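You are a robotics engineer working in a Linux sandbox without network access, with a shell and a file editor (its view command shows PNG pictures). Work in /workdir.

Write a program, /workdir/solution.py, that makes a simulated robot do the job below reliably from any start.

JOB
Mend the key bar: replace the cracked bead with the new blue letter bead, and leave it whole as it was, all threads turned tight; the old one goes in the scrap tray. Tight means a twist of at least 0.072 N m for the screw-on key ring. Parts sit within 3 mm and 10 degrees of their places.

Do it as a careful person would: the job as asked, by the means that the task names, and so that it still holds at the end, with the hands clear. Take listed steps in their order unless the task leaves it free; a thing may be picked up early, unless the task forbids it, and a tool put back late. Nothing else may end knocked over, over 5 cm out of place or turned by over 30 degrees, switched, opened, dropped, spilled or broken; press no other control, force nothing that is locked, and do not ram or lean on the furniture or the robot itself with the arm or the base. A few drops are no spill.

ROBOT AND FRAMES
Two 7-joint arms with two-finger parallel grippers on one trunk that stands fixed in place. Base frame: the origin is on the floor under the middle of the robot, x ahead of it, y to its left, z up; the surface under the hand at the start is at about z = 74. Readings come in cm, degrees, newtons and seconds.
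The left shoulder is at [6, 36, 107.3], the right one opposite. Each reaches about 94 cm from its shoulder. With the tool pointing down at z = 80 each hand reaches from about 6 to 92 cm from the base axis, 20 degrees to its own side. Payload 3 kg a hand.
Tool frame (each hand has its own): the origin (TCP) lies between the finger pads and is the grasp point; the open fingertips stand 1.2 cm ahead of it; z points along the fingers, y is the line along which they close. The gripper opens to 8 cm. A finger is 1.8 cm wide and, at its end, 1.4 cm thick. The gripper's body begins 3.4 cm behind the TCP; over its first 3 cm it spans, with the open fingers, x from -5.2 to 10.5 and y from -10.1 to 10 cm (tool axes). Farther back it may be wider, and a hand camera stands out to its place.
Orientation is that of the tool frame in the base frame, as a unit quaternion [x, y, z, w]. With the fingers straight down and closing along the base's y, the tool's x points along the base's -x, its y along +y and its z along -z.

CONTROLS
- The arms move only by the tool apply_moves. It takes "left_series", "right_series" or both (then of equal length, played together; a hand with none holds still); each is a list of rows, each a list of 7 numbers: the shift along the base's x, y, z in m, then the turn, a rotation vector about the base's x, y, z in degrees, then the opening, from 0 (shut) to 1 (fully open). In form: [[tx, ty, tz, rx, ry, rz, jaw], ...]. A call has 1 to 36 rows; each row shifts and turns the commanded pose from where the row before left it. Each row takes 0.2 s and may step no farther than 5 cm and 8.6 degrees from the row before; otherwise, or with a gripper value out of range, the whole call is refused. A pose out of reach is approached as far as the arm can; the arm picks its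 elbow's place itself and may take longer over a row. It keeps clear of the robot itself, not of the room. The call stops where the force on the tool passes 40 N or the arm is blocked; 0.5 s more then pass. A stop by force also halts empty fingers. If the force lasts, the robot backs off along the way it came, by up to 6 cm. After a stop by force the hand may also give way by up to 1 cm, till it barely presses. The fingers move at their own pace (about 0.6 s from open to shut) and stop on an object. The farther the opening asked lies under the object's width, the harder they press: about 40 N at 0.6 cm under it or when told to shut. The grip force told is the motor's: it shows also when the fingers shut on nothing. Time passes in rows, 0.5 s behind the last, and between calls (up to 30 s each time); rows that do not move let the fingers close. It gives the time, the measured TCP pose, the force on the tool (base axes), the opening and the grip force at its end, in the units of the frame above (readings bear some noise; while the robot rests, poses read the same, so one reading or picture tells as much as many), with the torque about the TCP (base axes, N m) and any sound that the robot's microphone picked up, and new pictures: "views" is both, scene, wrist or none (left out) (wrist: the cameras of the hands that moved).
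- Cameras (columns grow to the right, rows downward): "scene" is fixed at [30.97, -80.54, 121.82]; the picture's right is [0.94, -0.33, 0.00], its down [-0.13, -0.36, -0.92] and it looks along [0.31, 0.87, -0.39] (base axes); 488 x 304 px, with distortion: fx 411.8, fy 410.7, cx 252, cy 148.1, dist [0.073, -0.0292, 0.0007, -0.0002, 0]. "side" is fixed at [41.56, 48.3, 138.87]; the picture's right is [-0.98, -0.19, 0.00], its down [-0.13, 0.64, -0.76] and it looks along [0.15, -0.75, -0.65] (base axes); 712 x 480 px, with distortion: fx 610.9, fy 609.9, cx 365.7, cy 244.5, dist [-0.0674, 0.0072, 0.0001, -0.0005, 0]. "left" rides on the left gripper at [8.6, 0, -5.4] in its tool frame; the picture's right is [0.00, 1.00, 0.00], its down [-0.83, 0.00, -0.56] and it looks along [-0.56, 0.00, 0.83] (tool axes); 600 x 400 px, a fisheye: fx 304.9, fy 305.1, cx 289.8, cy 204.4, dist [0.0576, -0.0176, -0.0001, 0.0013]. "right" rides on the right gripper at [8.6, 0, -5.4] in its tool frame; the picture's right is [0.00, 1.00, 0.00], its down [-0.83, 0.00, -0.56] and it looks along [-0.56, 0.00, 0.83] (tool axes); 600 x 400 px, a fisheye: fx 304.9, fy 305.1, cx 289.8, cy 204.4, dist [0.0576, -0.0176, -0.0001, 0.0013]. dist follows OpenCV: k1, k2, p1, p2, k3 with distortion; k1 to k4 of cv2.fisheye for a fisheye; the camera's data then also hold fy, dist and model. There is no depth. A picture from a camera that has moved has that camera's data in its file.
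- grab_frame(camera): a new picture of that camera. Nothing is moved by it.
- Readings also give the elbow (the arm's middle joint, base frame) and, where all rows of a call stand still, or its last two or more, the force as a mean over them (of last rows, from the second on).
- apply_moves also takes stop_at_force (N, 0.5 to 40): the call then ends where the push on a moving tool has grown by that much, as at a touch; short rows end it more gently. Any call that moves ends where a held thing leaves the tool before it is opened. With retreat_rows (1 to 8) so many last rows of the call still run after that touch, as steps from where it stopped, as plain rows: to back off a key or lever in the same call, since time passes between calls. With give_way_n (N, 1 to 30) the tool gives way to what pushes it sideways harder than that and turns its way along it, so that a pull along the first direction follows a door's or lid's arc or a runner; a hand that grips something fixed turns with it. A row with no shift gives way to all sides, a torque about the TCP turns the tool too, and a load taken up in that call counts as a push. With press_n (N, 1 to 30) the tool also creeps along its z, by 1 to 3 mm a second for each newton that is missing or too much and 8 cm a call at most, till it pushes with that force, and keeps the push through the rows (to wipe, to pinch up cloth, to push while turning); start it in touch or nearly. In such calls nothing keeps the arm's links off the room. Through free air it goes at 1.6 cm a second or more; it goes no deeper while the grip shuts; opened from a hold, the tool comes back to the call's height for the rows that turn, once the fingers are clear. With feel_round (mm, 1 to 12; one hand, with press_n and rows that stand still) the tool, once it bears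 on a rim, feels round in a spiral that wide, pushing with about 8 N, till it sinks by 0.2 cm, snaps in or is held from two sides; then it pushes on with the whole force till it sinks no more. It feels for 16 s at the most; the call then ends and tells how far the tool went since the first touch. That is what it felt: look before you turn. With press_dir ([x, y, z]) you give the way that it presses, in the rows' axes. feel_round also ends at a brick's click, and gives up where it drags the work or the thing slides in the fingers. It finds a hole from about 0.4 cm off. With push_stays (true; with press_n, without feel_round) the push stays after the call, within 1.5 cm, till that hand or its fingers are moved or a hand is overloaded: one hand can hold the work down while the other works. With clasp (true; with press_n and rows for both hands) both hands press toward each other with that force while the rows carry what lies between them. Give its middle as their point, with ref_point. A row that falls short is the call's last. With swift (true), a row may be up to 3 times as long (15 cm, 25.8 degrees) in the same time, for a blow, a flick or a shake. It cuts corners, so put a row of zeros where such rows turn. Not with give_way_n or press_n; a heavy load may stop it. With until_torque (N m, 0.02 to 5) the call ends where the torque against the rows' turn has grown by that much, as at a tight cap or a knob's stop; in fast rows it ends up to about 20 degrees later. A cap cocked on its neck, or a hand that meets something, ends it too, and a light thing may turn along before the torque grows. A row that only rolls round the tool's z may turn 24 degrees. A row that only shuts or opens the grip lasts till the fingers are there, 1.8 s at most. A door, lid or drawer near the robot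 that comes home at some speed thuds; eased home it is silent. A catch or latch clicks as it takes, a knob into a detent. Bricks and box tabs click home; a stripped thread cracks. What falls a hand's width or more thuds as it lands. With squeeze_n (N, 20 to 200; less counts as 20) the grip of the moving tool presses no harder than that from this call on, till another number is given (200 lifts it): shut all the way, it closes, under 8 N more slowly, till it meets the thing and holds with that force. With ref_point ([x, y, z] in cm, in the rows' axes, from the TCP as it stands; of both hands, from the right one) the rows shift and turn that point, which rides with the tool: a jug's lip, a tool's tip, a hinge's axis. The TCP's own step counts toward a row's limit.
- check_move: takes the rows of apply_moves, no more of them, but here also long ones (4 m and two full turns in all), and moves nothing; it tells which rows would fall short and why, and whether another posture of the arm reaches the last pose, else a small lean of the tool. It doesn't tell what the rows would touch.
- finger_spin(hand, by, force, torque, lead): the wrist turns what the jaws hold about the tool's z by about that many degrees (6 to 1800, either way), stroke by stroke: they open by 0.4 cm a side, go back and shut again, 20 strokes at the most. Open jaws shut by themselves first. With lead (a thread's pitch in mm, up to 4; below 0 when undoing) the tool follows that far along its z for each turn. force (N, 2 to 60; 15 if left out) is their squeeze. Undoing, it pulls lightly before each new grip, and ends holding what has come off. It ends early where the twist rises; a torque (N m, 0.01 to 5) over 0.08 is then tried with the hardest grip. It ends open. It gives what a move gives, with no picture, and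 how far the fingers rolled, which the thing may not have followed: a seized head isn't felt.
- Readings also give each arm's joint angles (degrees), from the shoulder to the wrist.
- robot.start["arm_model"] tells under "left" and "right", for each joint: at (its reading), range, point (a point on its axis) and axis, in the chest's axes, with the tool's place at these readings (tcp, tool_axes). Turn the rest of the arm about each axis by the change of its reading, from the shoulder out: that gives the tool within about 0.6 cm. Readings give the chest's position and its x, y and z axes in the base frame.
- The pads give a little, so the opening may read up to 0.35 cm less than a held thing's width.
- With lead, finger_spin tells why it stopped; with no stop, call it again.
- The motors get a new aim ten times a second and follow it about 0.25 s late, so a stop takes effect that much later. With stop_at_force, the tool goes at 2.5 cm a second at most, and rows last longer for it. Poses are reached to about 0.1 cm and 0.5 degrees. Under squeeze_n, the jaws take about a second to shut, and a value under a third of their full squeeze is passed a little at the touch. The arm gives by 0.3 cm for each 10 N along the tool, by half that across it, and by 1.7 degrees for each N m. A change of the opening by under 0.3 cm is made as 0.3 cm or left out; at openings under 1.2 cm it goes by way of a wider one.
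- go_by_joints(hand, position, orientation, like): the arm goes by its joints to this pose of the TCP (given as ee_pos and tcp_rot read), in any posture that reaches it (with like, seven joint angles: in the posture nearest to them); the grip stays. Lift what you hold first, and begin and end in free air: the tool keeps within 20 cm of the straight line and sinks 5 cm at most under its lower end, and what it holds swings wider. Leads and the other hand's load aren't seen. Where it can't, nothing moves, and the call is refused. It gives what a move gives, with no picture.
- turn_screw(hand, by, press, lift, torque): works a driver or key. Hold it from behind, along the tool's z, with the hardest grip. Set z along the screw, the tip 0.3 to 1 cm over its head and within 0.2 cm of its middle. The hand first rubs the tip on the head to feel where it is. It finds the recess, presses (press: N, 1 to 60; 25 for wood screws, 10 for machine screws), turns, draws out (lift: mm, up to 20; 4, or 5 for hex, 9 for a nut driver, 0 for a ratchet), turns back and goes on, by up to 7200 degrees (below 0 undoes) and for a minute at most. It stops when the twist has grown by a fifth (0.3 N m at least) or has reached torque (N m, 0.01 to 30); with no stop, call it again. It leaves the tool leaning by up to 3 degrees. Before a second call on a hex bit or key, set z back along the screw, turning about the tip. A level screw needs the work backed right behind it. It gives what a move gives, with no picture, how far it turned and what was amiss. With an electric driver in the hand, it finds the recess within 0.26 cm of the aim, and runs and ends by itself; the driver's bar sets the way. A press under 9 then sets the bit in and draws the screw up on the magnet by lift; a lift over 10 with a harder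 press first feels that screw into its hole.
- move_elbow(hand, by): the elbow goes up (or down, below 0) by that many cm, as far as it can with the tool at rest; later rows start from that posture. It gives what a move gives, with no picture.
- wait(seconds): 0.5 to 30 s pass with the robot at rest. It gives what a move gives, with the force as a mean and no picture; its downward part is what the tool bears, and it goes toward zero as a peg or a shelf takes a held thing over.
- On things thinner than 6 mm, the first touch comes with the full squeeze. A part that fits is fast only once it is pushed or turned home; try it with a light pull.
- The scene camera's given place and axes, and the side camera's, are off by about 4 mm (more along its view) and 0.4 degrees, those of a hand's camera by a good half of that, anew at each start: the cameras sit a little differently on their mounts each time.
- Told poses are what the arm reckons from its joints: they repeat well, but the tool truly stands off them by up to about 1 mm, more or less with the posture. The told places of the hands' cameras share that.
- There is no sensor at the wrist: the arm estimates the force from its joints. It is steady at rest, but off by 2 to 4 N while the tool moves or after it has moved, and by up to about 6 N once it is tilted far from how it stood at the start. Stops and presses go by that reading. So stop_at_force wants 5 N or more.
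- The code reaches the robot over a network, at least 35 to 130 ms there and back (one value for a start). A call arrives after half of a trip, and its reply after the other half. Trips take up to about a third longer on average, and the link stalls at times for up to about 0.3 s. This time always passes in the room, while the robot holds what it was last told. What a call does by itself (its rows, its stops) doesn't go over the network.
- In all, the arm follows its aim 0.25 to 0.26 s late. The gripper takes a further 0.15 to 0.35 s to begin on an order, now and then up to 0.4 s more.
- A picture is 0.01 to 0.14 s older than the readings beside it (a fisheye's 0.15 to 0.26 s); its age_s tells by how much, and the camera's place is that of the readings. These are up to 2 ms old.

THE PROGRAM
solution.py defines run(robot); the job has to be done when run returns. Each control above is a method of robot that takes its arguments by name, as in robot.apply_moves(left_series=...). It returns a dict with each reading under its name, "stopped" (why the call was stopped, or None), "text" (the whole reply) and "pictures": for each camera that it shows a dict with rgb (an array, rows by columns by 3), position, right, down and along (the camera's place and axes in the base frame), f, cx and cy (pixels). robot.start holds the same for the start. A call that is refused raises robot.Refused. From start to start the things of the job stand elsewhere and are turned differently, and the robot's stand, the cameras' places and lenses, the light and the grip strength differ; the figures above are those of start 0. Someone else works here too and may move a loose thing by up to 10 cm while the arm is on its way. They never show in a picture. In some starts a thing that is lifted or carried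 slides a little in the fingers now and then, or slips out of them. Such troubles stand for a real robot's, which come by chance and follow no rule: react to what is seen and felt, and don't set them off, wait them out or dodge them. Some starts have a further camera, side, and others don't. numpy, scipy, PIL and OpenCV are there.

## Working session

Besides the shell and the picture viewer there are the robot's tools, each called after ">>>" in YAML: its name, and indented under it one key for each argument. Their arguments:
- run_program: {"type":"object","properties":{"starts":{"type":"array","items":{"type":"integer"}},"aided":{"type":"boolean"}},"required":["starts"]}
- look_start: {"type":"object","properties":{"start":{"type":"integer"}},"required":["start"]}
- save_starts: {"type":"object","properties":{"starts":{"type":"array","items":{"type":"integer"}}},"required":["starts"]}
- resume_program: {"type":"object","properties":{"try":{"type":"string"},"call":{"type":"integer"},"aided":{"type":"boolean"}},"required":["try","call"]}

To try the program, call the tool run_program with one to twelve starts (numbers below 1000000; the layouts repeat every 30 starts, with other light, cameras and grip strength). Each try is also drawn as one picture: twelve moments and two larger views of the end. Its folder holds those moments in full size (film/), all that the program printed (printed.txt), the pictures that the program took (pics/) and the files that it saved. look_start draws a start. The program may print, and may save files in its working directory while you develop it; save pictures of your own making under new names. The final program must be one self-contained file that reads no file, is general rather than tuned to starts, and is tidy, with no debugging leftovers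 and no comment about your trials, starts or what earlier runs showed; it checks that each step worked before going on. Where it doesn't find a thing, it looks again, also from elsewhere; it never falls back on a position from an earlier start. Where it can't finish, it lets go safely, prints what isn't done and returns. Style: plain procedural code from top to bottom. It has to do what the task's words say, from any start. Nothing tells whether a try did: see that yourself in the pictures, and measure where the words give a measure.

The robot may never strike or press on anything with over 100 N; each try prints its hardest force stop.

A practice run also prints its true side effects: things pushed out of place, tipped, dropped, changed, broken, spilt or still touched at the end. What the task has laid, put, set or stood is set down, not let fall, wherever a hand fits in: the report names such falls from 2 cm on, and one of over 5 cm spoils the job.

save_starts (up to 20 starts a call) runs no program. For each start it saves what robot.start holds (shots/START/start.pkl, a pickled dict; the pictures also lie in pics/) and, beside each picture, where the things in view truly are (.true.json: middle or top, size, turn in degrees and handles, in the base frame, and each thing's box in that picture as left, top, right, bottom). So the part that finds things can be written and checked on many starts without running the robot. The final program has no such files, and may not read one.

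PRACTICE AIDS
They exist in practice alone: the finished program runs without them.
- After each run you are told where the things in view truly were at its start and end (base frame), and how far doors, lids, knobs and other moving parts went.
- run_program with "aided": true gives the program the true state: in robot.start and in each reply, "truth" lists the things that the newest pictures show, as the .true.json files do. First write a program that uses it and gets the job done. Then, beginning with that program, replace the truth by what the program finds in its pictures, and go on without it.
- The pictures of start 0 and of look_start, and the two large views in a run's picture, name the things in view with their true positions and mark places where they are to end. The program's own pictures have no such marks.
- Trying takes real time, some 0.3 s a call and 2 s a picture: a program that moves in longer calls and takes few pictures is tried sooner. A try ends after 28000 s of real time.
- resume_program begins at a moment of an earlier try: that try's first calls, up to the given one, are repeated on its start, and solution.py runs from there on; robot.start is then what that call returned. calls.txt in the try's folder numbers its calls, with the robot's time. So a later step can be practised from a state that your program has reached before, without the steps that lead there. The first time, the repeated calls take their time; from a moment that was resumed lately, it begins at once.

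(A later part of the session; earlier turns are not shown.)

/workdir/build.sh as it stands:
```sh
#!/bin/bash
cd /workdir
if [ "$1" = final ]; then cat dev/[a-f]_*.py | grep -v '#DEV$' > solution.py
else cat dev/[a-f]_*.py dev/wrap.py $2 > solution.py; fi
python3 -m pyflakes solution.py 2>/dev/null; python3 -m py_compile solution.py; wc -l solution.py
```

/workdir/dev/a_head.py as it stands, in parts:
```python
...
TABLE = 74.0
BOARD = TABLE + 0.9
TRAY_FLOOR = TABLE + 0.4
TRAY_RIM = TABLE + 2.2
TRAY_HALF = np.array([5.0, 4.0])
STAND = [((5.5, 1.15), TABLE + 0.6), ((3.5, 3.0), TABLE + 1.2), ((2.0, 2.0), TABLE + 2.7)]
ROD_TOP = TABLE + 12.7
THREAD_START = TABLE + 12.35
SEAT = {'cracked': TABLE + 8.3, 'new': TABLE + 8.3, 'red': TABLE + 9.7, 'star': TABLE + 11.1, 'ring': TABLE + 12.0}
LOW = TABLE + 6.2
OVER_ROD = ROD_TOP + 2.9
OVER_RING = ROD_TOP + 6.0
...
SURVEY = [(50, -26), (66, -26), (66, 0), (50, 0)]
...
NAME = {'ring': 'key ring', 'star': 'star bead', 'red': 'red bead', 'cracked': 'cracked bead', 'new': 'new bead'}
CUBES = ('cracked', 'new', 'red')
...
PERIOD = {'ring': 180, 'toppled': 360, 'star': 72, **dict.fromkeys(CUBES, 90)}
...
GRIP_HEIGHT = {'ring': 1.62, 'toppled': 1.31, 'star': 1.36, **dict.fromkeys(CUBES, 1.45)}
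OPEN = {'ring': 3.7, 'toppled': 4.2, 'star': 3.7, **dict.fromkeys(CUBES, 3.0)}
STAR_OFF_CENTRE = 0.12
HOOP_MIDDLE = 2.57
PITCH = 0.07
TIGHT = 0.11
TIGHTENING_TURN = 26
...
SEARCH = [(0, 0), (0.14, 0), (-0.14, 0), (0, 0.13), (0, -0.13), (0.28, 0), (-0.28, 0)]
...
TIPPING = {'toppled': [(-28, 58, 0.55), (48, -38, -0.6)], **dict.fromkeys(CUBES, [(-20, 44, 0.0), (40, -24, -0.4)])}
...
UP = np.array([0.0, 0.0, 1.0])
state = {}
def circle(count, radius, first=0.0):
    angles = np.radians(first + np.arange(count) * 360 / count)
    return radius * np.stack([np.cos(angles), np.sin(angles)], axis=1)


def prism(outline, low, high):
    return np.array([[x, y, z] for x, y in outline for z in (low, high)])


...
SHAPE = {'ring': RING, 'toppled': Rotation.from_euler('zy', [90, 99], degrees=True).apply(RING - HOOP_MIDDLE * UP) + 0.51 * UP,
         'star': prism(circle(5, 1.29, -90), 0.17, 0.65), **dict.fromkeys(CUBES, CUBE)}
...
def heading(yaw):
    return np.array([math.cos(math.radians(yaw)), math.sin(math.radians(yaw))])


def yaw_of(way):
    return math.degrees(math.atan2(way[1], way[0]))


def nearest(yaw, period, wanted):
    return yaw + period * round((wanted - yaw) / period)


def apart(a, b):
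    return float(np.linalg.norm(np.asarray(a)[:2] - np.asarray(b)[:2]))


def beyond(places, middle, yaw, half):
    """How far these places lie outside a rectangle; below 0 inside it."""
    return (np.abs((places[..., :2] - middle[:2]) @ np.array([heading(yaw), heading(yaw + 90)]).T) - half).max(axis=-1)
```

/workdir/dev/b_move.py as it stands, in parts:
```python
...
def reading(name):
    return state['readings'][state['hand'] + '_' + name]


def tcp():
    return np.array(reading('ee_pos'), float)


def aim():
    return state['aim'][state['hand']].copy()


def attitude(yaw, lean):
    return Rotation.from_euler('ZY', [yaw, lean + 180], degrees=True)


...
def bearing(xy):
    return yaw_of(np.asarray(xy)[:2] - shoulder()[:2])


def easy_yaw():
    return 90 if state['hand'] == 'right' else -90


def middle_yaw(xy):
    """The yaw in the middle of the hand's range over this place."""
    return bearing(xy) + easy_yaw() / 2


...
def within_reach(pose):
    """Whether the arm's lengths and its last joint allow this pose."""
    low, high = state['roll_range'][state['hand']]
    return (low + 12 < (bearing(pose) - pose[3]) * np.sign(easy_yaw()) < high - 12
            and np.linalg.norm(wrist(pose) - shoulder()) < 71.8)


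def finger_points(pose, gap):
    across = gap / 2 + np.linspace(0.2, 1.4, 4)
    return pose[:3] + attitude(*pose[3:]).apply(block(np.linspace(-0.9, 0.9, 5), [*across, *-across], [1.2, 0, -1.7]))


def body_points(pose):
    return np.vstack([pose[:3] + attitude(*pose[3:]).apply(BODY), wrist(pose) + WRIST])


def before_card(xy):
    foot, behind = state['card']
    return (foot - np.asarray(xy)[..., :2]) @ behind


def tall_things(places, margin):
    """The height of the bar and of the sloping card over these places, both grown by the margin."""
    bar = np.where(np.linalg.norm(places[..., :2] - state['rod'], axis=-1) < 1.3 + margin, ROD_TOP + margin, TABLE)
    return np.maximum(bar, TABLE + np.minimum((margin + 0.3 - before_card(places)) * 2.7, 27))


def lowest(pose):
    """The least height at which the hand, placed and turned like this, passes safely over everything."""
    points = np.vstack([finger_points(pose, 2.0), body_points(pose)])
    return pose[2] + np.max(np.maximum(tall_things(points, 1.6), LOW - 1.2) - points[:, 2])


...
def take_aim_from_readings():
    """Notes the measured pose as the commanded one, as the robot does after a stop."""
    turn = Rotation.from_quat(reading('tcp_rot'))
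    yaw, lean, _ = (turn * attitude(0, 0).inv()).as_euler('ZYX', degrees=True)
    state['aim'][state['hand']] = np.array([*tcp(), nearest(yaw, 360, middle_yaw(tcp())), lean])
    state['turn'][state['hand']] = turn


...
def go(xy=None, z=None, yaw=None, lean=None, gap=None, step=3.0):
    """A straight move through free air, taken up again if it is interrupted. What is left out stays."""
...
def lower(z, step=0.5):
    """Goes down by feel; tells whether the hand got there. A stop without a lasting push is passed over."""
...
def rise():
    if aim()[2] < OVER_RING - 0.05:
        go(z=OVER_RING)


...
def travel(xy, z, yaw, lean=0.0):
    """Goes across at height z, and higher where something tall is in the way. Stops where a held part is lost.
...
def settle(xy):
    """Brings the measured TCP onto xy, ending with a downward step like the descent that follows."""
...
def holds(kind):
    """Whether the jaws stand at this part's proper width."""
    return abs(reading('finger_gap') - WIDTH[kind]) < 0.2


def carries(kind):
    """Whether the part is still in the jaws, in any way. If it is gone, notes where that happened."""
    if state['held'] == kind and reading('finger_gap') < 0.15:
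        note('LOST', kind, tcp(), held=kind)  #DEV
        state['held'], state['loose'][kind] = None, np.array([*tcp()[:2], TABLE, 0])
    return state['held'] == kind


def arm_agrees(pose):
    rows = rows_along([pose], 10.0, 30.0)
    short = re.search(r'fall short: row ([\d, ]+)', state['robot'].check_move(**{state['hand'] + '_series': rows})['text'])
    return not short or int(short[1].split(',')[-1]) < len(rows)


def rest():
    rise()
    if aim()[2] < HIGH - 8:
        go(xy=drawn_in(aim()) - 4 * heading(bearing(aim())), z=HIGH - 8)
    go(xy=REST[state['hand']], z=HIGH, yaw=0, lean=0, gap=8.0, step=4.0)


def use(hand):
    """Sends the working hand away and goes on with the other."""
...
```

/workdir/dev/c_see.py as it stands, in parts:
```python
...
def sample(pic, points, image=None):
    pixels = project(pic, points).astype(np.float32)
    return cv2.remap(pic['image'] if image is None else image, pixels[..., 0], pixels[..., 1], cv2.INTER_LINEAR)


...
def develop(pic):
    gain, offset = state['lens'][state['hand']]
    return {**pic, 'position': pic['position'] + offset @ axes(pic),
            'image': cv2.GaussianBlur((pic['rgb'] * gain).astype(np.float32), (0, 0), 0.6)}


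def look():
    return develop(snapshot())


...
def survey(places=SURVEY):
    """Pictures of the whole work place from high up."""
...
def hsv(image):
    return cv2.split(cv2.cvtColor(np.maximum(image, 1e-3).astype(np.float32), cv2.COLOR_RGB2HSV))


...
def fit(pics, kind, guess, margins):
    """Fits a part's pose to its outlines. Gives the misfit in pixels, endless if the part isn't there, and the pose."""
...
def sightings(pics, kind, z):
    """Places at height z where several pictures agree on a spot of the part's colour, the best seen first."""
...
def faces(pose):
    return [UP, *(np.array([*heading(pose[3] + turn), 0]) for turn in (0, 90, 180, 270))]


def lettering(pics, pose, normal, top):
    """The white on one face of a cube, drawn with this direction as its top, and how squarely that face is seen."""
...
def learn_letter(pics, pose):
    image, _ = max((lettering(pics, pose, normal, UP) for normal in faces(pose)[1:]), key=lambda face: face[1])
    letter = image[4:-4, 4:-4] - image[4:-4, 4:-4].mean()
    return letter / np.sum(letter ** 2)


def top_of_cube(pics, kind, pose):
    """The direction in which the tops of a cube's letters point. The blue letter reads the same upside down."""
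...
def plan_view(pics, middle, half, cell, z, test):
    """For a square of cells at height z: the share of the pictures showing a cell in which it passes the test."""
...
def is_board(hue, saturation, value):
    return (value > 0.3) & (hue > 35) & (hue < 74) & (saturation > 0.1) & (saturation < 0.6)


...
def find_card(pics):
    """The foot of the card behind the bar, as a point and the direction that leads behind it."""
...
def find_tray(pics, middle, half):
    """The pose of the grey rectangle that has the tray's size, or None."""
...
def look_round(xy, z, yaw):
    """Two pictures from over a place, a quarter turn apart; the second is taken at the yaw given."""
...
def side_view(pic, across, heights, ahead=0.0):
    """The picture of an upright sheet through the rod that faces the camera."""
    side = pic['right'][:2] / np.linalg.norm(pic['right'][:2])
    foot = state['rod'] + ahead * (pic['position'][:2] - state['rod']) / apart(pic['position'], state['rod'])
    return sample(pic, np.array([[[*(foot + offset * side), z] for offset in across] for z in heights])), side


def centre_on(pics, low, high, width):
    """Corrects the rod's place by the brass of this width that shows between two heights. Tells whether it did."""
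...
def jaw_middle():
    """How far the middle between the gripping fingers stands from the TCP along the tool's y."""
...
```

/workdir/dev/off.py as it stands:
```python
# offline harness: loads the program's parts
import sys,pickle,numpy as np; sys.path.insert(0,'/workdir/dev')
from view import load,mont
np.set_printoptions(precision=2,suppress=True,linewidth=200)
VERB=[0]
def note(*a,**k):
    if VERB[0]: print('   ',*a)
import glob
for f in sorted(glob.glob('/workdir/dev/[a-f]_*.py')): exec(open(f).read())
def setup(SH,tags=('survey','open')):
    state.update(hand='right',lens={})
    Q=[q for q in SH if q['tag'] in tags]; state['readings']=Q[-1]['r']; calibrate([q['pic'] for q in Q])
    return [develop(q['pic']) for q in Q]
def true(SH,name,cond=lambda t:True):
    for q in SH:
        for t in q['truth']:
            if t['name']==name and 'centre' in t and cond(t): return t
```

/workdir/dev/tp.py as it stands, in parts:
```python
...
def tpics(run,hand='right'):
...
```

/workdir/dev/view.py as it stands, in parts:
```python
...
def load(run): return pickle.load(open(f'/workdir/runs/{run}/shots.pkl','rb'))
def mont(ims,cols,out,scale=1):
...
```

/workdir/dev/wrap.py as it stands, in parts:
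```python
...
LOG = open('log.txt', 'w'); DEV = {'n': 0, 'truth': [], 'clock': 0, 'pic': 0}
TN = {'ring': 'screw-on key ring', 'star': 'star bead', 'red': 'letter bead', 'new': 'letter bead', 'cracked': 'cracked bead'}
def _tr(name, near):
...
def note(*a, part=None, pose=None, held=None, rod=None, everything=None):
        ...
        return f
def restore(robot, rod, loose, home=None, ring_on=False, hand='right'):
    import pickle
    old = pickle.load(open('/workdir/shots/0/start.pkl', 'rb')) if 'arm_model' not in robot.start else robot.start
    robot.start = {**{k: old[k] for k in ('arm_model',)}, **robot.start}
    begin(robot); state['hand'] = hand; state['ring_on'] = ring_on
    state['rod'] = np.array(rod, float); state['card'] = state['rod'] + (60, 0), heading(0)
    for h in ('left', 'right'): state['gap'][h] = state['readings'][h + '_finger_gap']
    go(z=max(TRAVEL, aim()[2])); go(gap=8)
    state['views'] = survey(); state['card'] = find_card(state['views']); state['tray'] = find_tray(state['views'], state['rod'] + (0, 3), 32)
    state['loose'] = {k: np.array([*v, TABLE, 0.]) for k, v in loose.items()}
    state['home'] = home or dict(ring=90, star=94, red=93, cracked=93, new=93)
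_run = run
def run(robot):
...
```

```bash
cd /workdir && cat > dev/d_plan.py <<'E'
# ---------------------------------------------------------------- choosing poses and places

def fixtures(places):
    """The height of the tray and of the bar's stand over these places, 0 elsewhere."""
    outside = beyond(places, state['tray'], state['tray'][3], TRAY_HALF)
    heights = np.where(outside < -0.5, TRAY_FLOOR, np.where(outside < 0.3, TRAY_RIM, 0))
    for half, top in STAND:
        heights = np.where(beyond(places, state['rod'], state['home']['ring'], half) < 0, top, heights)
    return heights


def ground_plan(pics, middle, part):
    """Heights of what lies round a place, as (corner, cells), leaving out the part that is being handled."""
    table, cells = plan_view(pics, middle, 24, 0.25, TABLE, is_table)
    board, _ = plan_view(pics, middle, 24, 0.25, BOARD, is_board)
    heights = np.where(table > 0.3, TABLE, np.where(board > 0.3, BOARD, TABLE + 2.7)).astype(np.float32)
    heights = cv2.morphologyEx(heights, cv2.MORPH_CLOSE, np.ones((4, 4), np.uint8))
    if part != state['held']:
        heights[np.linalg.norm(cells - middle[:2], axis=-1) < OPEN[part] / 2 + 0.1] = middle[2]
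    heights = np.where(fixtures(cells) > 0, fixtures(cells), heights)
    for kind, pose in state['loose'].items():
        if kind != part:
            heights[np.linalg.norm(cells - pose[:2], axis=-1) < 1.2] = pose[2] + SHAPE[kind][:, 2].max() + 0.2
    return cells[0, 0], np.maximum(cv2.dilate(heights, np.ones((3, 3), np.uint8)), tall_things(cells, 0))


def overlap(ground, pose, gap):
    """How much of the hand would be in the things round it at this pose; endless if that is the bar or the card."""
    (corner, heights), body = ground, body_points(pose) - 0.4 * UP
    if (body[:, 2] < tall_things(body, 0.5)).any():
        return math.inf
    points = np.vstack([finger_points(pose, gap), body])
    rows, columns = np.clip(np.round((points[:, :2] - corner) / 0.25).astype(int), 0, len(heights) - 1).T
    return np.clip(heights[rows, columns] - points[:, 2], 0, 1).sum()


def choose(ground, options, limit):
    """Of options (reluctance, pose, gap, ...), the best one that the arm reaches, if its cost stays under the limit."""
    rated = [(option[0] + 2 * overlap(ground, *option[1:3]), option[1:]) for option in options if within_reach(option[1])]
    for cost, option in sorted(rated, key=lambda pair: pair[0])[:20]:
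        if cost < limit and arm_agrees(option[0]):
            note('choice', len(rated), round(cost, 1), *option, round(overlap(ground, *option[:2]), 1))  #DEV
            return option
    note('nochoice', len(rated), limit, round(min([r[0] for r in rated] or [999]), 1))  #DEV
    return None


def yaws_like(yaw, period):
    return [nearest(yaw, period, 0) + turn for turn in np.arange(-360, 361, period)]


def pose_for(point, yaw, lean, hold):
    """The hand's pose that has this point at the place hold of the tool frame."""
    return np.array([*(point - attitude(yaw, lean).apply(hold)), yaw, lean])


def square_hold(kind):
    return np.array([0, STAR_OFF_CENTRE * (kind == 'star'), 0.75])


def grips(shape, pose, leans=(0,), skews=(0,), shifts=(0,)):
    """Ways to take a part, as options whose last item is where in the tool frame the part is then held."""
    options, point = [], pose[:3] + (GRIP_HEIGHT[shape] - 0.75) * UP
    for lean, skew, shift in itertools.product(leans, skews, shifts):
        cos, sin = heading(lean)
        hold = square_hold(shape) + (shift, 0, 0.45 - (0.45 - 0.9 * abs(sin) - shift * sin) / cos)
        for yaw in yaws_like(pose[3] + skew, min(PERIOD[shape], 180)):
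            reluctance = abs(lean) / 20 + abs(skew) / 20 + abs(shift) + 3 * max(0, hold[2] - 1.1) + abs(yaw - easy_yaw()) / 200
            options += [(reluctance + less, pose_for(point, yaw, lean, hold), OPEN[shape] - less, hold) for less in (0, 0.6)]
    return options


def free_spots():
    """Places on the bare table with room for the hand all round, the handiest first; the table's front is shunned."""
    share, cells = plan_view(state['views'], state['rod'], 22, 0.5, TABLE, is_table)
    free = (share > 0.4) & (fixtures(cells) == 0)
    room = 0.5 * cv2.distanceTransform(np.pad(free, 1).astype(np.uint8), cv2.DIST_L2, 5)[1:-1, 1:-1]
    for kind, pose in state['loose'].items():
        if kind != state['held']:
            room = np.minimum(room, np.linalg.norm(cells - pose[:2], axis=-1) - 1.4)
    distance = np.linalg.norm(cells - state['rod'], axis=-1)
    usable = (distance > 11) & (distance < 22) & (before_card(cells) > 13) & (room > 2.5)
    for hand in ('right', state['hand']):
        usable &= np.linalg.norm(cells - state['shoulder'][hand][:2], axis=-1) < 76
    if not usable.any():
        raise RuntimeError('there is no free place on the table')
    trouble = abs(distance - 13.5) - 8 * np.minimum(room, 4.5) + 2 * np.maximum(state['rod'][0] - 7 - cells[..., 0], 0)
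    return cells[usable][np.argsort(trouble[usable])]


E
cat > dev/e_parts.py <<'E'
# ---------------------------------------------------------------- loose parts

def over(xy):
    """The place nearest to xy over which the upright hand can turn freely."""
    place = np.array(xy[:2], float)
    for _ in range(60):
        if within_reach((*place, OVER_RING, 0, 0)) and before_card(place) > 8:
            break
        place -= heading(bearing(place))
    return place


def viewing_yaw(xy, change=0):
    """A yaw for looking round over this place; next to the bar, one that keeps the bar out of the way."""
    middle, yaw = middle_yaw(xy), max(0, easy_yaw(), key=lambda end: abs(end - aim()[3]))
    if apart(xy, state['rod']) < 7.5:
        yaw = nearest(yaw_of(state['rod'] - xy[:2]), 360, middle)
        yaw += math.copysign(45, yaw - middle)
    return np.clip(yaw + change, middle - 130, middle + 130)


def candidates(pics, kind, near):
    """Sightings of a loose part that aren't something else, the nearest first."""
    others = state['others'] + [pose for other, pose in state['loose'].items() if other != kind and 'ring' not in (kind, other)]
    places = [place for place in sightings(pics, kind, TABLE + 1.3)
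              if before_card(place) > -0.5 and apart(place, state['rod']) < 48
              and all(apart(place, other) > 1.2 for other in others)]
    return sorted(places, key=lambda place: apart(place, near))[:3]


def recognise(pics, kind, guess):
    """Notes the pose of a loose part seen near the guess. Gives its shape, or None if it isn't there."""
    shapes, margins = (('ring', 'toppled'), (2.0, 0.8, 0.25)) if kind == 'ring' else ((kind,), (0.9, 0.25))
    misfit, pose, shape = min(((*fit(pics, shape, guess, margins), shape) for shape in shapes), key=lambda found: found[0])
    if misfit > 4.5 or not TABLE - 1 < pose[2] < TABLE + 3.5:
        return None
    felt = np.mean([is_board(*hsv(sample(pic, prism(pose[:2] + circle(24, 1.9), BOARD, BOARD)[None]))) for pic in pics])
    floor = max(BOARD if 2 * felt - 1 + (pose[2] - TABLE - 0.4) / 0.45 > 0 else TABLE, fixtures(pose))
    if apart(pose, state['rod']) > 6 and floor != TRAY_RIM or abs(pose[2] - floor) < 0.5:
        pose[2] = floor
    state['loose'][kind] = np.array([*pose[:2], max(pose[2], TABLE), pose[3]])
    return shape


def locate(kind):
    """Looks for a loose part where it was last, then all over. Gives its shape and the pictures that show it."""
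    places = [state['loose'][kind][:2]]
    for change in (0, 0, 45, -45):
        for place in places:
            pics = look_round(over(place), OVER_RING, viewing_yaw(place, change))
            for spot in candidates(pics, kind, place):
                shape = recognise(pics, kind, (*spot, TABLE + 0.4, 0))
                if shape:
                    return shape, pics
        state['views'] = survey([(x - abs(change) / 5, y + change / 3) for x, y in SURVEY])
        places = candidates(state['views'], kind, state['loose'][kind]) or [state['loose'][kind][:2]]
    raise RuntimeError(f'the {NAME[kind]} is not to be found')


def look_closely(kind, shape, yaw):
    """Measures a part from as low as the hand may turn. Gives its shape and the direction of its top."""
    pose = state['loose'][kind]
    z = max(pose[2] + SHAPE[shape][:, 2].max() + 4.2, *(lowest((*pose[:2], 0, any_yaw, 0)) for any_yaw in range(0, 360, 15)))
    go(gap=OPEN[shape])
    pics = look_round(pose[:2], z, yaw)
    shape = recognise(pics, kind, pose)
    pose = state['loose'][kind]
    if shape in ('new', 'red'):
        return shape, top_of_cube(pics, kind, pose)
    return shape, np.array([*heading(pose[3]), 0]) if shape == 'toppled' else UP


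def take(kind, pose, gap):
    """Comes down to this pose and shuts the jaws. Tells whether they have something."""
    go(gap=gap)
    travel(pose[:2], LOW, *pose[3:])
    if lower(pose[2] + 2.0):
        settle(pose[:2])
        if lower(pose[2], step=0.3) or tcp()[2] < pose[2] + 0.45:
            go(gap=0)
            note('gripped', kind, reading('finger_gap'), reading('grip_force'), round(tcp()[2] - pose[2], 2), held=kind)  #DEV
            state['held'] = kind
    return carries(kind)


def set_down(kind, pose, gap):
    """Takes the held part to this pose, lowers it till it stands and lets go. Tells whether that worked."""
    travel(pose[:2], LOW, *pose[3:])
    if carries(kind) and lower(pose[2] + 1.0):
        lower(pose[2] - 0.15, step=0.1)
    note('setting', kind, round(tcp()[2] - pose[2], 2), reading('wrist_force'), held=kind)  #DEV
    if not carries(kind) or tcp()[2] > pose[2] + (1.2 if holds(kind) else 3.0):
        rise()
        return False
    go(gap=gap)
    state['held'], state['loose'][kind] = None, np.array([*pose[:2], TABLE, 0])
    return True


def park(kind, height=None, lean=0.0, turn=0.0):
    """Puts the held part on a free spot, the TCP at this height over the table. Tells whether it wasn't lost."""
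    z = TABLE + (height or GRIP_HEIGHT[kind])
    for attempt in range(4):
        if not carries(kind):
            return False
        spots, wanted = free_spots()[15 * attempt::30][:10], aim()[3] + turn
        options = [(rank / 2 + abs(yaw - nearest(wanted, 360, yaw)) / 60, np.array([*spot, z, yaw, lean]), reading('finger_gap') + 1.5)
                   for rank, spot in enumerate(spots) for yaw in yaws_like(wanted, 30)]
        choice = choose(ground_plan(state['views'], state['rod'], kind), options, 40) if options else None
        if choice and set_down(kind, *choice):
            return True
    if carries(kind):
        raise RuntimeError(f'the {NAME[kind]} could not be put down')
    return False


def stand_up(kind, shape, top, ground):
    """Tips a part that lies the wrong way up over onto a free spot. Tells whether there was room to try."""
    options = [(*option, last) for first, last, shift in TIPPING[shape]
               for option in grips(shape, state['loose'][kind], (first,), shifts=(shift,))
               if np.sign(first - last) * heading(option[1][3]) @ top[:2] - top[2] > 0.9]
    choice = choose(ground, options, 6)
    if choice is None:
        return False
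    pose, gap, hold, last = choice
    if take(kind, pose, gap):
        park(kind, pose_for(UP * (HOOP_MIDDLE + 0.1 if kind == 'ring' else 0.9), 0, last, hold)[2], last)
    return True


def bring_out(kind, shape, top, ground, tried):
    """Moves a part from an awkward place to a free spot, its top toward the robot if it lies on its side."""
    part, skews = state['loose'][kind], {'toppled': (25, 50), 'star': (12, 24), 'ring': (15, 30, 60, 90)}.get(shape, (10, 20, 30))
    options = grips(shape, part, (-28, -20, -10, 0, 10, 17, 23, 29, 35, 41, 47), (0, *skews, *np.negative(skews)), (-0.5, 0, 0.5))
    options = [(option[0] + 3 * sum(apart(option[1], old) < 1 and apart(option[1][3:], old[3:]) < 15 for old in tried), *option[1:])
               for option in options]
    choice = choose(ground, options, 12 if 'left' not in state['lens'] and part[1] > -15 and apart(part, state['rod']) > 8 else 60)
    if choice is None:
        use('left' if state['hand'] == 'right' else 'right')
        return
    pose, gap, _ = choice
    tried.append(pose)
    if take(kind, pose, gap):
        park(kind, pose[2] - part[2], pose[4], 0 if top[2] else 180 - yaw_of(top))
        use('right')


def fetch(kind):
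    """Takes a loose part so that it stands upright and centred between the jaws."""
    tried = []
    for _ in range(12):
        (shape, pics), top, plain = locate(kind), UP, None
        part = state['loose'][kind]
        ground = ground_plan(pics, part, kind)
        if state['hand'] == 'right' and apart(over(part), part) < 0.5:
            if shape == kind and apart(part, state['rod']) > 7.5:
                plain = choose(ground, grips(kind, part), 2.5)
            shape, top = look_closely(kind, shape, plain[0][3] if plain else viewing_yaw(part))
        if shape is None or kind != 'cracked' and top[2] < 1 and stand_up(kind, shape, top, ground):
            continue
        if plain is None or top[2] < 1:
            bring_out(kind, shape, top, ground, tried)
            continue
        pose = min((option[1] for option in grips(kind, state['loose'][kind])), key=lambda pose: abs(pose[3] - aim()[3]))
        if take(kind, pose, plain[1]) and holds(kind):
            return
        state['held'] = None
        go(gap=plain[1])
    raise RuntimeError(f'the {NAME[kind]} could not be picked up')


def look_for_tray():
    """Makes sure where the tray is: looks where it was last, then all over."""
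    travel(over(state['tray']), LOW + 4, 0)
    tray = find_tray([look()], state['tray'], 12)
    for shift in (0, 14, -14):
        if tray is not None and (shift or apart(tray, state['tray']) < 2):
            break
        state['views'] = survey([(x, y + shift) for x, y in SURVEY])
        tray = find_tray(state['views'], state['rod'] + (0, 3 + shift), 30)
    if tray is None:
        raise RuntimeError('the scrap tray is not to be found')
    state['tray'] = tray


def lay_in_tray():
    """Lays the held cracked bead in the tray. Tells whether it wasn't lost."""
    for _ in range(3):
        look_for_tray()
        if not carries('cracked'):
            return False
        tray, options = state['tray'], []
        for a, b, lean in itertools.product((0, -1, 1, -2, 2, -3, 3), (0, -1, 1, -2, 2), (0, -10, 10, -18, 20, 28, 36)):
            point = (*(tray[:2] + a * heading(tray[3]) + b * heading(tray[3] + 90)), TRAY_FLOOR + 0.7 * np.abs(heading(lean)).sum())
            options += [(math.hypot(a, b) / 2 + abs(lean) / 12 + abs(yaw - aim()[3]) / 200,
                         pose_for(point, yaw, lean, square_hold('cracked')), 2.3) for yaw in yaws_like(tray[3], 30)]
        choice = choose(ground_plan(state['views'], tray, 'cracked'), options, 60)
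        if choice is None:
            raise RuntimeError('the scrap tray is out of reach')
        if set_down('cracked', *choice):
            return True
    return park('cracked')


def see_to_scrap():
    """Makes sure that the cracked bead lies in the tray."""
    for _ in range(5):
        _, pics = locate('cracked')
        tray = find_tray(pics, state['tray'], 12)
        tray = state['tray'] if tray is None else tray
        if beyond(state['loose']['cracked'], tray, tray[3], TRAY_HALF) < -0.4:
            return
        fetch('cracked')
        lay_in_tray()
    raise RuntimeError('the cracked bead is not in the tray')


E
cat > dev/f_job.py <<'E'
# ---------------------------------------------------------------- the bar

def find_things():
    """Finds the bar, the card behind it, the tray and the new bead, before anything is taken apart."""
    views = []
    for shift in (0, 14, -14):
        views += survey([(x, y + shift) for x, y in SURVEY])
        stars = sightings(views, 'star over red', SEAT['star'] + 0.4)
        rods = [ring for ring in sightings(views, 'ring', SEAT['ring'] + 1.3) if any(apart(ring, star) < 2.2 for star in stars)]
        if not rods:
            continue
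        state.update(rod=rods[0], views=views)
        state['card'] = find_card(views)
        state['tray'] = find_tray(views, state['rod'] + (0, 3), 32)
        beads = [bead for bead in sightings(views, 'new', TABLE + 1.1) if before_card(bead) > -0.5 and apart(bead, rods[0]) < 48]
        note('things', rods, state['card'], beads, everything=1)  #DEV
        if beads and state['tray'] is not None:
            state['loose']['new'] = np.array([*beads[0], TABLE, 0])
            state['others'] = [place for kind in ('ring', 'star', 'red') for place in sightings(views, kind, TABLE + 1.3)
                               if apart(place, beads[0]) > 2 and apart(place, rods[0]) > 6]
            return
    raise RuntimeError('the bar, the tray or the new bead is not to be seen')


def on_bar(kind):
    """The pose of this part if it is the top one on the bar, else None. Notes how it looked at first."""
    go(gap=OPEN[kind])
    pics = look_round(state['rod'], OVER_RING if kind == 'ring' else OVER_ROD, 90)
    guess = (*state['rod'], SEAT[kind], state['home'].get(kind, 90))
    misfit, pose = fit(pics, kind, guess, (0.9, 0.4, 0.2) if kind == 'ring' else (0.4, 0.15))
    if misfit > 4.5 or abs(pose[2] - SEAT[kind]) > 0.7:
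        return None
    if kind == 'ring':
        state['rod'] = pose[:2]
        centre_on(pics, pose[2] + 0.3, pose[2] + 0.9, 1.45)
    else:
        centre_on(pics, SEAT[kind] + 1.7, ROD_TOP - 0.1, 0.32)
    if kind not in state['home']:
        state['home'][kind] = pose[3]
        if kind in CUBES:
            state['letter']['red' if kind == 'red' else 'new'] = learn_letter(pics, pose)
    return pose


def grip_on_bar(kind, yaw, z):
    """Comes down round the top part on the bar and shuts the jaws. Tells whether they hold it; if not they open."""
    xy = state['rod'] - square_hold(kind)[1] * heading(yaw + 90)
    go(xy=xy, yaw=yaw, gap=OPEN[kind])
    settle(xy)
    if lower(z):
        go(gap=0)
    note('gripped', kind, reading('finger_gap'), reading('grip_force'), tcp(), held=kind)  #DEV
    if not holds(kind):
        go(gap=OPEN[kind])
    return holds(kind)


def regrip_cap(z):
    """Shuts the jaws on the ring's cap, with the pads along the hoop; looks anew if need be. Tells whether they hold it."""
    go(gap=0)
    for _ in range(3):
        if holds('ring'):
            break
        ring = on_bar('ring')
        if ring is not None:
            grip_on_bar('ring', ring[3], z)
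    return holds('ring')


def bar_follows():
    """Lifts the gripped ring a little, in two steps, and tells whether the beads rose with it. If so, sets the bar back."""
    across, heights, start = np.arange(-0.55, 0.56, 0.05), np.arange(SEAT['new'] - 2.5, SEAT['red'] + 0.2, 0.05), aim()[2]
    before = side_view(look(), across, heights, 0.7)[0]
    for lift in (0.6, 1.2):
        go(z=start + lift, step=0.2)
        if not holds('ring'):
            return False
        pic = look()
        risen = min(np.arange(-0.1, lift + 0.3, 0.05), key=lambda up: np.abs(side_view(pic, across, heights + up, 0.7)[0] - before).mean())
        note('lift test', round(risen, 2), lift, reading('finger_gap'), held='ring')  #DEV
        if risen > 0.33:
            lower(start, step=0.2)
            return True
    return False


def unscrew_ring():
    """Undoes the gripped ring by half turns till it lifts off the bar or is lost."""
    for _ in range(20):
        state['undone'] = min(state['undone'] + (180 - aim()[3]) / 360 * PITCH, THREAD_START - SEAT['ring'])
        go(yaw=180)
        if state['undone'] > 0.7 * (THREAD_START - SEAT['ring']) and not bar_follows():
            note('off after', _ * 180)  #DEV
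            return
        go(gap=OPEN['ring'])
        go(z=SEAT['ring'] + GRIP_HEIGHT['ring'] + state['undone'])
        go(yaw=0)
        if not regrip_cap(aim()[2]):
            return
    raise RuntimeError('the key ring does not come off')


def take_off(kind):
    """Takes the top part off the bar and puts it down: the cracked bead in the tray, any other on the table."""
    for _ in range(6):
        pose = on_bar(kind)
        if pose is None and kind in state['loose']:
            locate(kind)
            return
        if pose is None or not grip_on_bar(kind, pose[3], SEAT[kind] + GRIP_HEIGHT[kind] + state['undone'] * (kind == 'ring')):
            continue
        state['loose'][kind] = np.array([*state['rod'], TABLE, 0])
        if kind == 'ring':
            unscrew_ring()
        if holds(kind):
            state['held'] = kind
            go(z=OVER_ROD, step=0.7)
            if lay_in_tray() if kind == 'cracked' else park(kind):
                return
    raise RuntimeError(f'the {NAME[kind]} could not be taken off the bar')


def aims_at_rod(kind, yaw):
    """Brings the held part over the rod, again and again a little aside; yields the part's offset in the jaws."""
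    travel(state['rod'], LOW, yaw)
    aside, z = square_hold(kind)[1] + jaw_middle(), ROD_TOP + GRIP_HEIGHT[kind] + 1.0
    for along, across in SEARCH:
        if not carries(kind) or not holds(kind):
            return
        target = state['rod'] + along * heading(yaw) + (across - aside) * heading(yaw + 90)
        go(z=max(aim()[2], z))
        go(xy=target, z=z, yaw=yaw)
        settle(target)
        note('aim', kind, along, across, tcp(), held=kind)  #DEV
        yield aside


def straighten(kind):
    """Tells whether the bead sits on the bar, and turns it back if it is twisted."""
    for attempt in range(3):
        pose = on_bar(kind)
        if pose is None:
            return False
        if abs(pose[3] - state['home'][kind]) < 4.5 and pose[2] < SEAT[kind] + 0.35:
            break
        if attempt < 2 and grip_on_bar(kind, pose[3], pose[2] + GRIP_HEIGHT[kind]):
            go(z=aim()[2] + 0.2)
            go(yaw=state['home'][kind])
            lower(SEAT[kind] + GRIP_HEIGHT[kind], step=0.15)
    return True


def thread_bead(kind):
    """Puts a bead on the rod, down on the one below and turned as it was."""
    entry, seat = ROD_TOP + GRIP_HEIGHT[kind], SEAT[kind] + GRIP_HEIGHT[kind]
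    for _ in range(6):
        fetch(kind)
        for _ in aims_at_rod(kind, state['home'][kind]):
            lower(entry - 0.6, step=0.15)
            note('entry', round(tcp()[2] - entry, 2), reading('wrist_force'), held=kind)  #DEV
            if tcp()[2] < entry - 0.45 and carries(kind):
                if lower(seat + 0.7):
                    lower(seat, step=0.15)
                note('seat', round(tcp()[2] - seat, 2), reading('wrist_force'), held=kind)  #DEV
                state['held'], state['loose'][kind] = None, np.array([*state['rod'], TABLE, 0])
                break
        if carries(kind):
            park(kind)
        elif apart(state['loose'][kind], state['rod']) < 5 and straighten(kind):
            del state['loose'][kind]
            return
    raise RuntimeError(f'the {NAME[kind]} could not be threaded')


def start_thread():
    """Sets the held ring on the rod and turns it with a light push. Tells whether the thread has caught."""
    first = nearest(state['home']['ring'] + TIGHTENING_TURN, 180, 110)
    last = max(first - 180, bearing(state['rod']) - 95)
    for aside in aims_at_rod('ring', first):
        lower(THREAD_START + GRIP_HEIGHT['ring'] - 0.3, step=0.1)
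        note('entry', round(tcp()[2] - ROD_TOP - GRIP_HEIGHT['ring'], 2), reading('wrist_force'), held='ring')  #DEV
        go(z=tcp()[2] - 0.15)
        go(xy=aim()[:2] + aside * (heading(first + 90) - heading(last + 90)), z=aim()[2] - PITCH / 2, yaw=last)
        note('turned', round(tcp()[2] - ROD_TOP - GRIP_HEIGHT['ring'], 2), reading('wrist_force'), held='ring')  #DEV
        go(z=tcp()[2])
        if not holds('ring') or bar_follows() or not holds('ring'):
            state['held'] = None
            return True
    return False


def tighten_ring():
    """Screws the ring down by half turns till the twist has twice in a row reached its measure. Tells whether it did."""
    hand, firm, z = state['hand'], 0, SEAT['ring'] + GRIP_HEIGHT['ring'] + 0.1
    for _ in range(30):
        if aim()[3] < 25:
            go(gap=OPEN['ring'])
            go(xy=state['rod'], z=z, lean=0)
            go(yaw=aim()[3] + 180)
        if not regrip_cap(z):
            return False
        reply = state['robot'].finger_spin(hand=hand, by=max(min(aim()[3], 180), 6), force=30, torque=TIGHT, lead=10 * PITCH)
        state['readings'].update(reply)
        take_aim_from_readings()
        state['gap'][hand] = reading('finger_gap')
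        note('spin', aim(), reply['stopped'], reply['text'].split('\n')[-3:], held='ring')  #DEV
        firm = firm + 1 if 'twist' in (reply['stopped'] or '') else 0
        if firm == 2:
            ring = on_bar('ring')
            return ring is not None and ring[2] < SEAT['ring'] + 0.3
    return False


def screw_ring_on():
    for _ in range(5):
        fetch('ring')
        if start_thread() and tighten_ring():
            del state['loose']['ring']
            return
        if not park('ring'):
            take_off('ring')
    raise RuntimeError('the key ring does not turn tight')


# ---------------------------------------------------------------- the job

def begin(robot):
    start = robot.start
    state.update(robot=robot, readings=dict(start), aim={}, turn={}, gap={}, lens={}, shoulder={}, roll_range={},
                 loose={}, home={}, letter={}, held=None, undone=0.0)
    for hand in ('right', 'left'):
        arm = start['arm_model'][hand]
        state['hand'], state['gap'][hand] = hand, 8.0
        state['shoulder'][hand] = np.add(arm['point'][1], start['chest position'])
        state['roll_range'][hand] = arm['range'][6]
        take_aim_from_readings()


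def mend(todo):
    """Does the steps in order and strikes each off the list when it is done."""
    rest()
    state['hand'] = 'right'
    find_things()
    for kind in ('ring', 'star', 'red', 'cracked'):
        take_off(kind)
    todo.pop(0)
    see_to_scrap()
    todo.pop(0)
    beads = ('new', 'red', 'star')
    state['home'].update(dict.fromkeys(beads, np.median([state['home'][kind] for kind in ('cracked', 'red', 'star')])))
    centre_on(look_round(state['rod'], OVER_ROD, 90), SEAT['new'] + 2.0, ROD_TOP - 0.1, 0.32)
    for kind in beads:
        thread_bead(kind)
        todo.pop(0)
    screw_ring_on()
    todo.pop(0)


def let_go():
    """Puts down whatever is held and takes the hand away."""
    if state['held']:
        park(state['held'])
    go(gap=max(state['gap'][state['hand']], OPEN['ring']))
    rest()


def run(robot):
    todo = ['take the cracked bead off', 'lay it in the scrap tray', 'thread the new bead', 'put the red bead back',
            'put the star bead back', 'screw the key ring on tight']
    begin(robot)
    try:
        mend(todo)
    except (RuntimeError, robot.Refused) as trouble:
        print(f'Stopped: {trouble}.')
    try:
        let_go()
    except (RuntimeError, robot.Refused) as trouble:
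        print(f'The hand is not clear: {trouble}.')
    print('Not done: ' + '; '.join(todo) + '.' if todo else 'The key bar is mended.')
E
python3 - <<'E'
s=open('/workdir/dev/wrap.py').read()
s=s.replace("TN = {'ring': 'screw-on key ring',","TN = {'ring': 'screw-on key ring', 'toppled': 'screw-on key ring',")
i=s.index('def restore'); j=s.index('_run = run')
s=s[:i]+'''def restore(robot, rod, loose, home=None, hand='right'):
    import pickle
    old = pickle.load(open('/workdir/shots/0/start.pkl', 'rb')) if 'arm_model' not in robot.start else robot.start
    robot.start = {**{k: old[k] for k in ('arm_model',)}, **robot.start}
    begin(robot); state['hand'] = hand; state['undone'] = .35; state['others'] = []
    state['letter'] = pickle.load(open('/workdir/dev/letters.pkl', 'rb'))
    state['rod'] = np.array(rod, float); state['card'] = state['rod'] + (60, 0), heading(0)
    for h in ('left', 'right'): state['gap'][h] = state['readings'][h + '_finger_gap']
    if state['gap'][hand] < 3: go(gap=3.7)
    go(z=max(OVER_RING, aim()[2])); go(gap=8)
    state['views'] = survey(); state['card'] = find_card(state['views']); state['tray'] = find_tray(state['views'], state['rod'] + (0, 3), 32)
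    state['loose'] = {k: np.array([*v, TABLE, 0.]) for k, v in loose.items()}
    state['home'] = home or dict(ring=90, star=94, red=93, cracked=93, new=93)
def yaws(tag):
    r = state['robot'].grab_frame(camera=state['hand'])
    T = sorted([t for t in r['truth'] if 'centre' in t and apart(t['centre'], state['rod']) < 1.5], key=lambda t: t['foot_top_z'][0])
    note(tag, [(t['name'][:2], int(t['yaw'])) for t in T], 'barz', T[0]['foot_top_z'][0] if T else None, reading('finger_gap'), reading('wrist_force'))
'''+s[j:]
open('/workdir/dev/wrap.py','w').write(s)
E
./build.sh dev
cat > /tmp/t.py <<'E'
exec(open('/workdir/dev/tp.py').read())
P=tpics('015_start7'); K=sorted(P); L={}
ims=[]
for kind,ks,z in (('red',(151,153),83.7),('cracked',(174,176),82.3)):
    pics=[develop(P[k]) for k in ks]
    m,pose=fit(pics,kind,(68.5,-21.5,z,90),(0.4,0.15)); print(m,pose)
    L['red' if kind=='red' else 'new']=l=learn_letter(pics,pose)
    ims.append(np.clip(128+l/l.std()*60,0,255).astype(np.uint8))
pickle.dump(L,open('dev/letters.pkl','wb'))
mont(ims,2,'v/a.png',10)
print(SHAPE['toppled'].min(0),SHAPE['toppled'].max(0))
E
python3 /tmp/t.py
```

```text
1288 solution.py
9.138344069599475 [ 68.6  -21.48  82.41  89.98]
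8.96890799110831 [ 68.5  -21.49  80.63  72.73]
[-2.65 -1.36 -0.01] [1.34 1.36 1.61]
```

View /workdir/v/a.png

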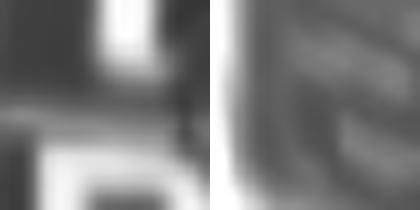

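```bash
cd /workdir && cat > /tmp/t.py <<'E'
exec(open('/workdir/dev/tp.py').read())
P=tpics('015_start7'); K=sorted(P); L={}
ks95=[k for k in K if abs(P[k]['position'][2]-95)<.3]; print(ks95)
ims=[]
for kind,ks,z in (('red',ks95[2:4],83.7),('cracked',ks95[4:6],82.3)):
    pics=[develop(P[k]) for k in ks]
    m,pose=fit(pics,kind,(68.5,-21.5,z,90),(0.4,0.15)); print(m,pose)
    L['red' if kind=='red' else 'new']=l=learn_letter(pics,pose)
    ims.append(np.clip(128+l/l.std()*60,0,255).astype(np.uint8))
    ims.append(np.clip(lettering(pics,pose,faces(pose)[2],UP)[0]*200,0,255).astype(np.uint8))
pickle.dump(L,open('dev/letters.pkl','wb'))
mont(ims,4,'v/a.png',8)
E
python3 /tmp/t.py
```

```text
[151, 153, 174, 176, 203, 205, 240, 242, 315, 317, 365, 367, 405, 407]
0.9077851556734302 [ 68.5  -21.49  83.44  92.99]
1.1370370465730417 [ 68.5  -21.52  82.02  93.34]
```

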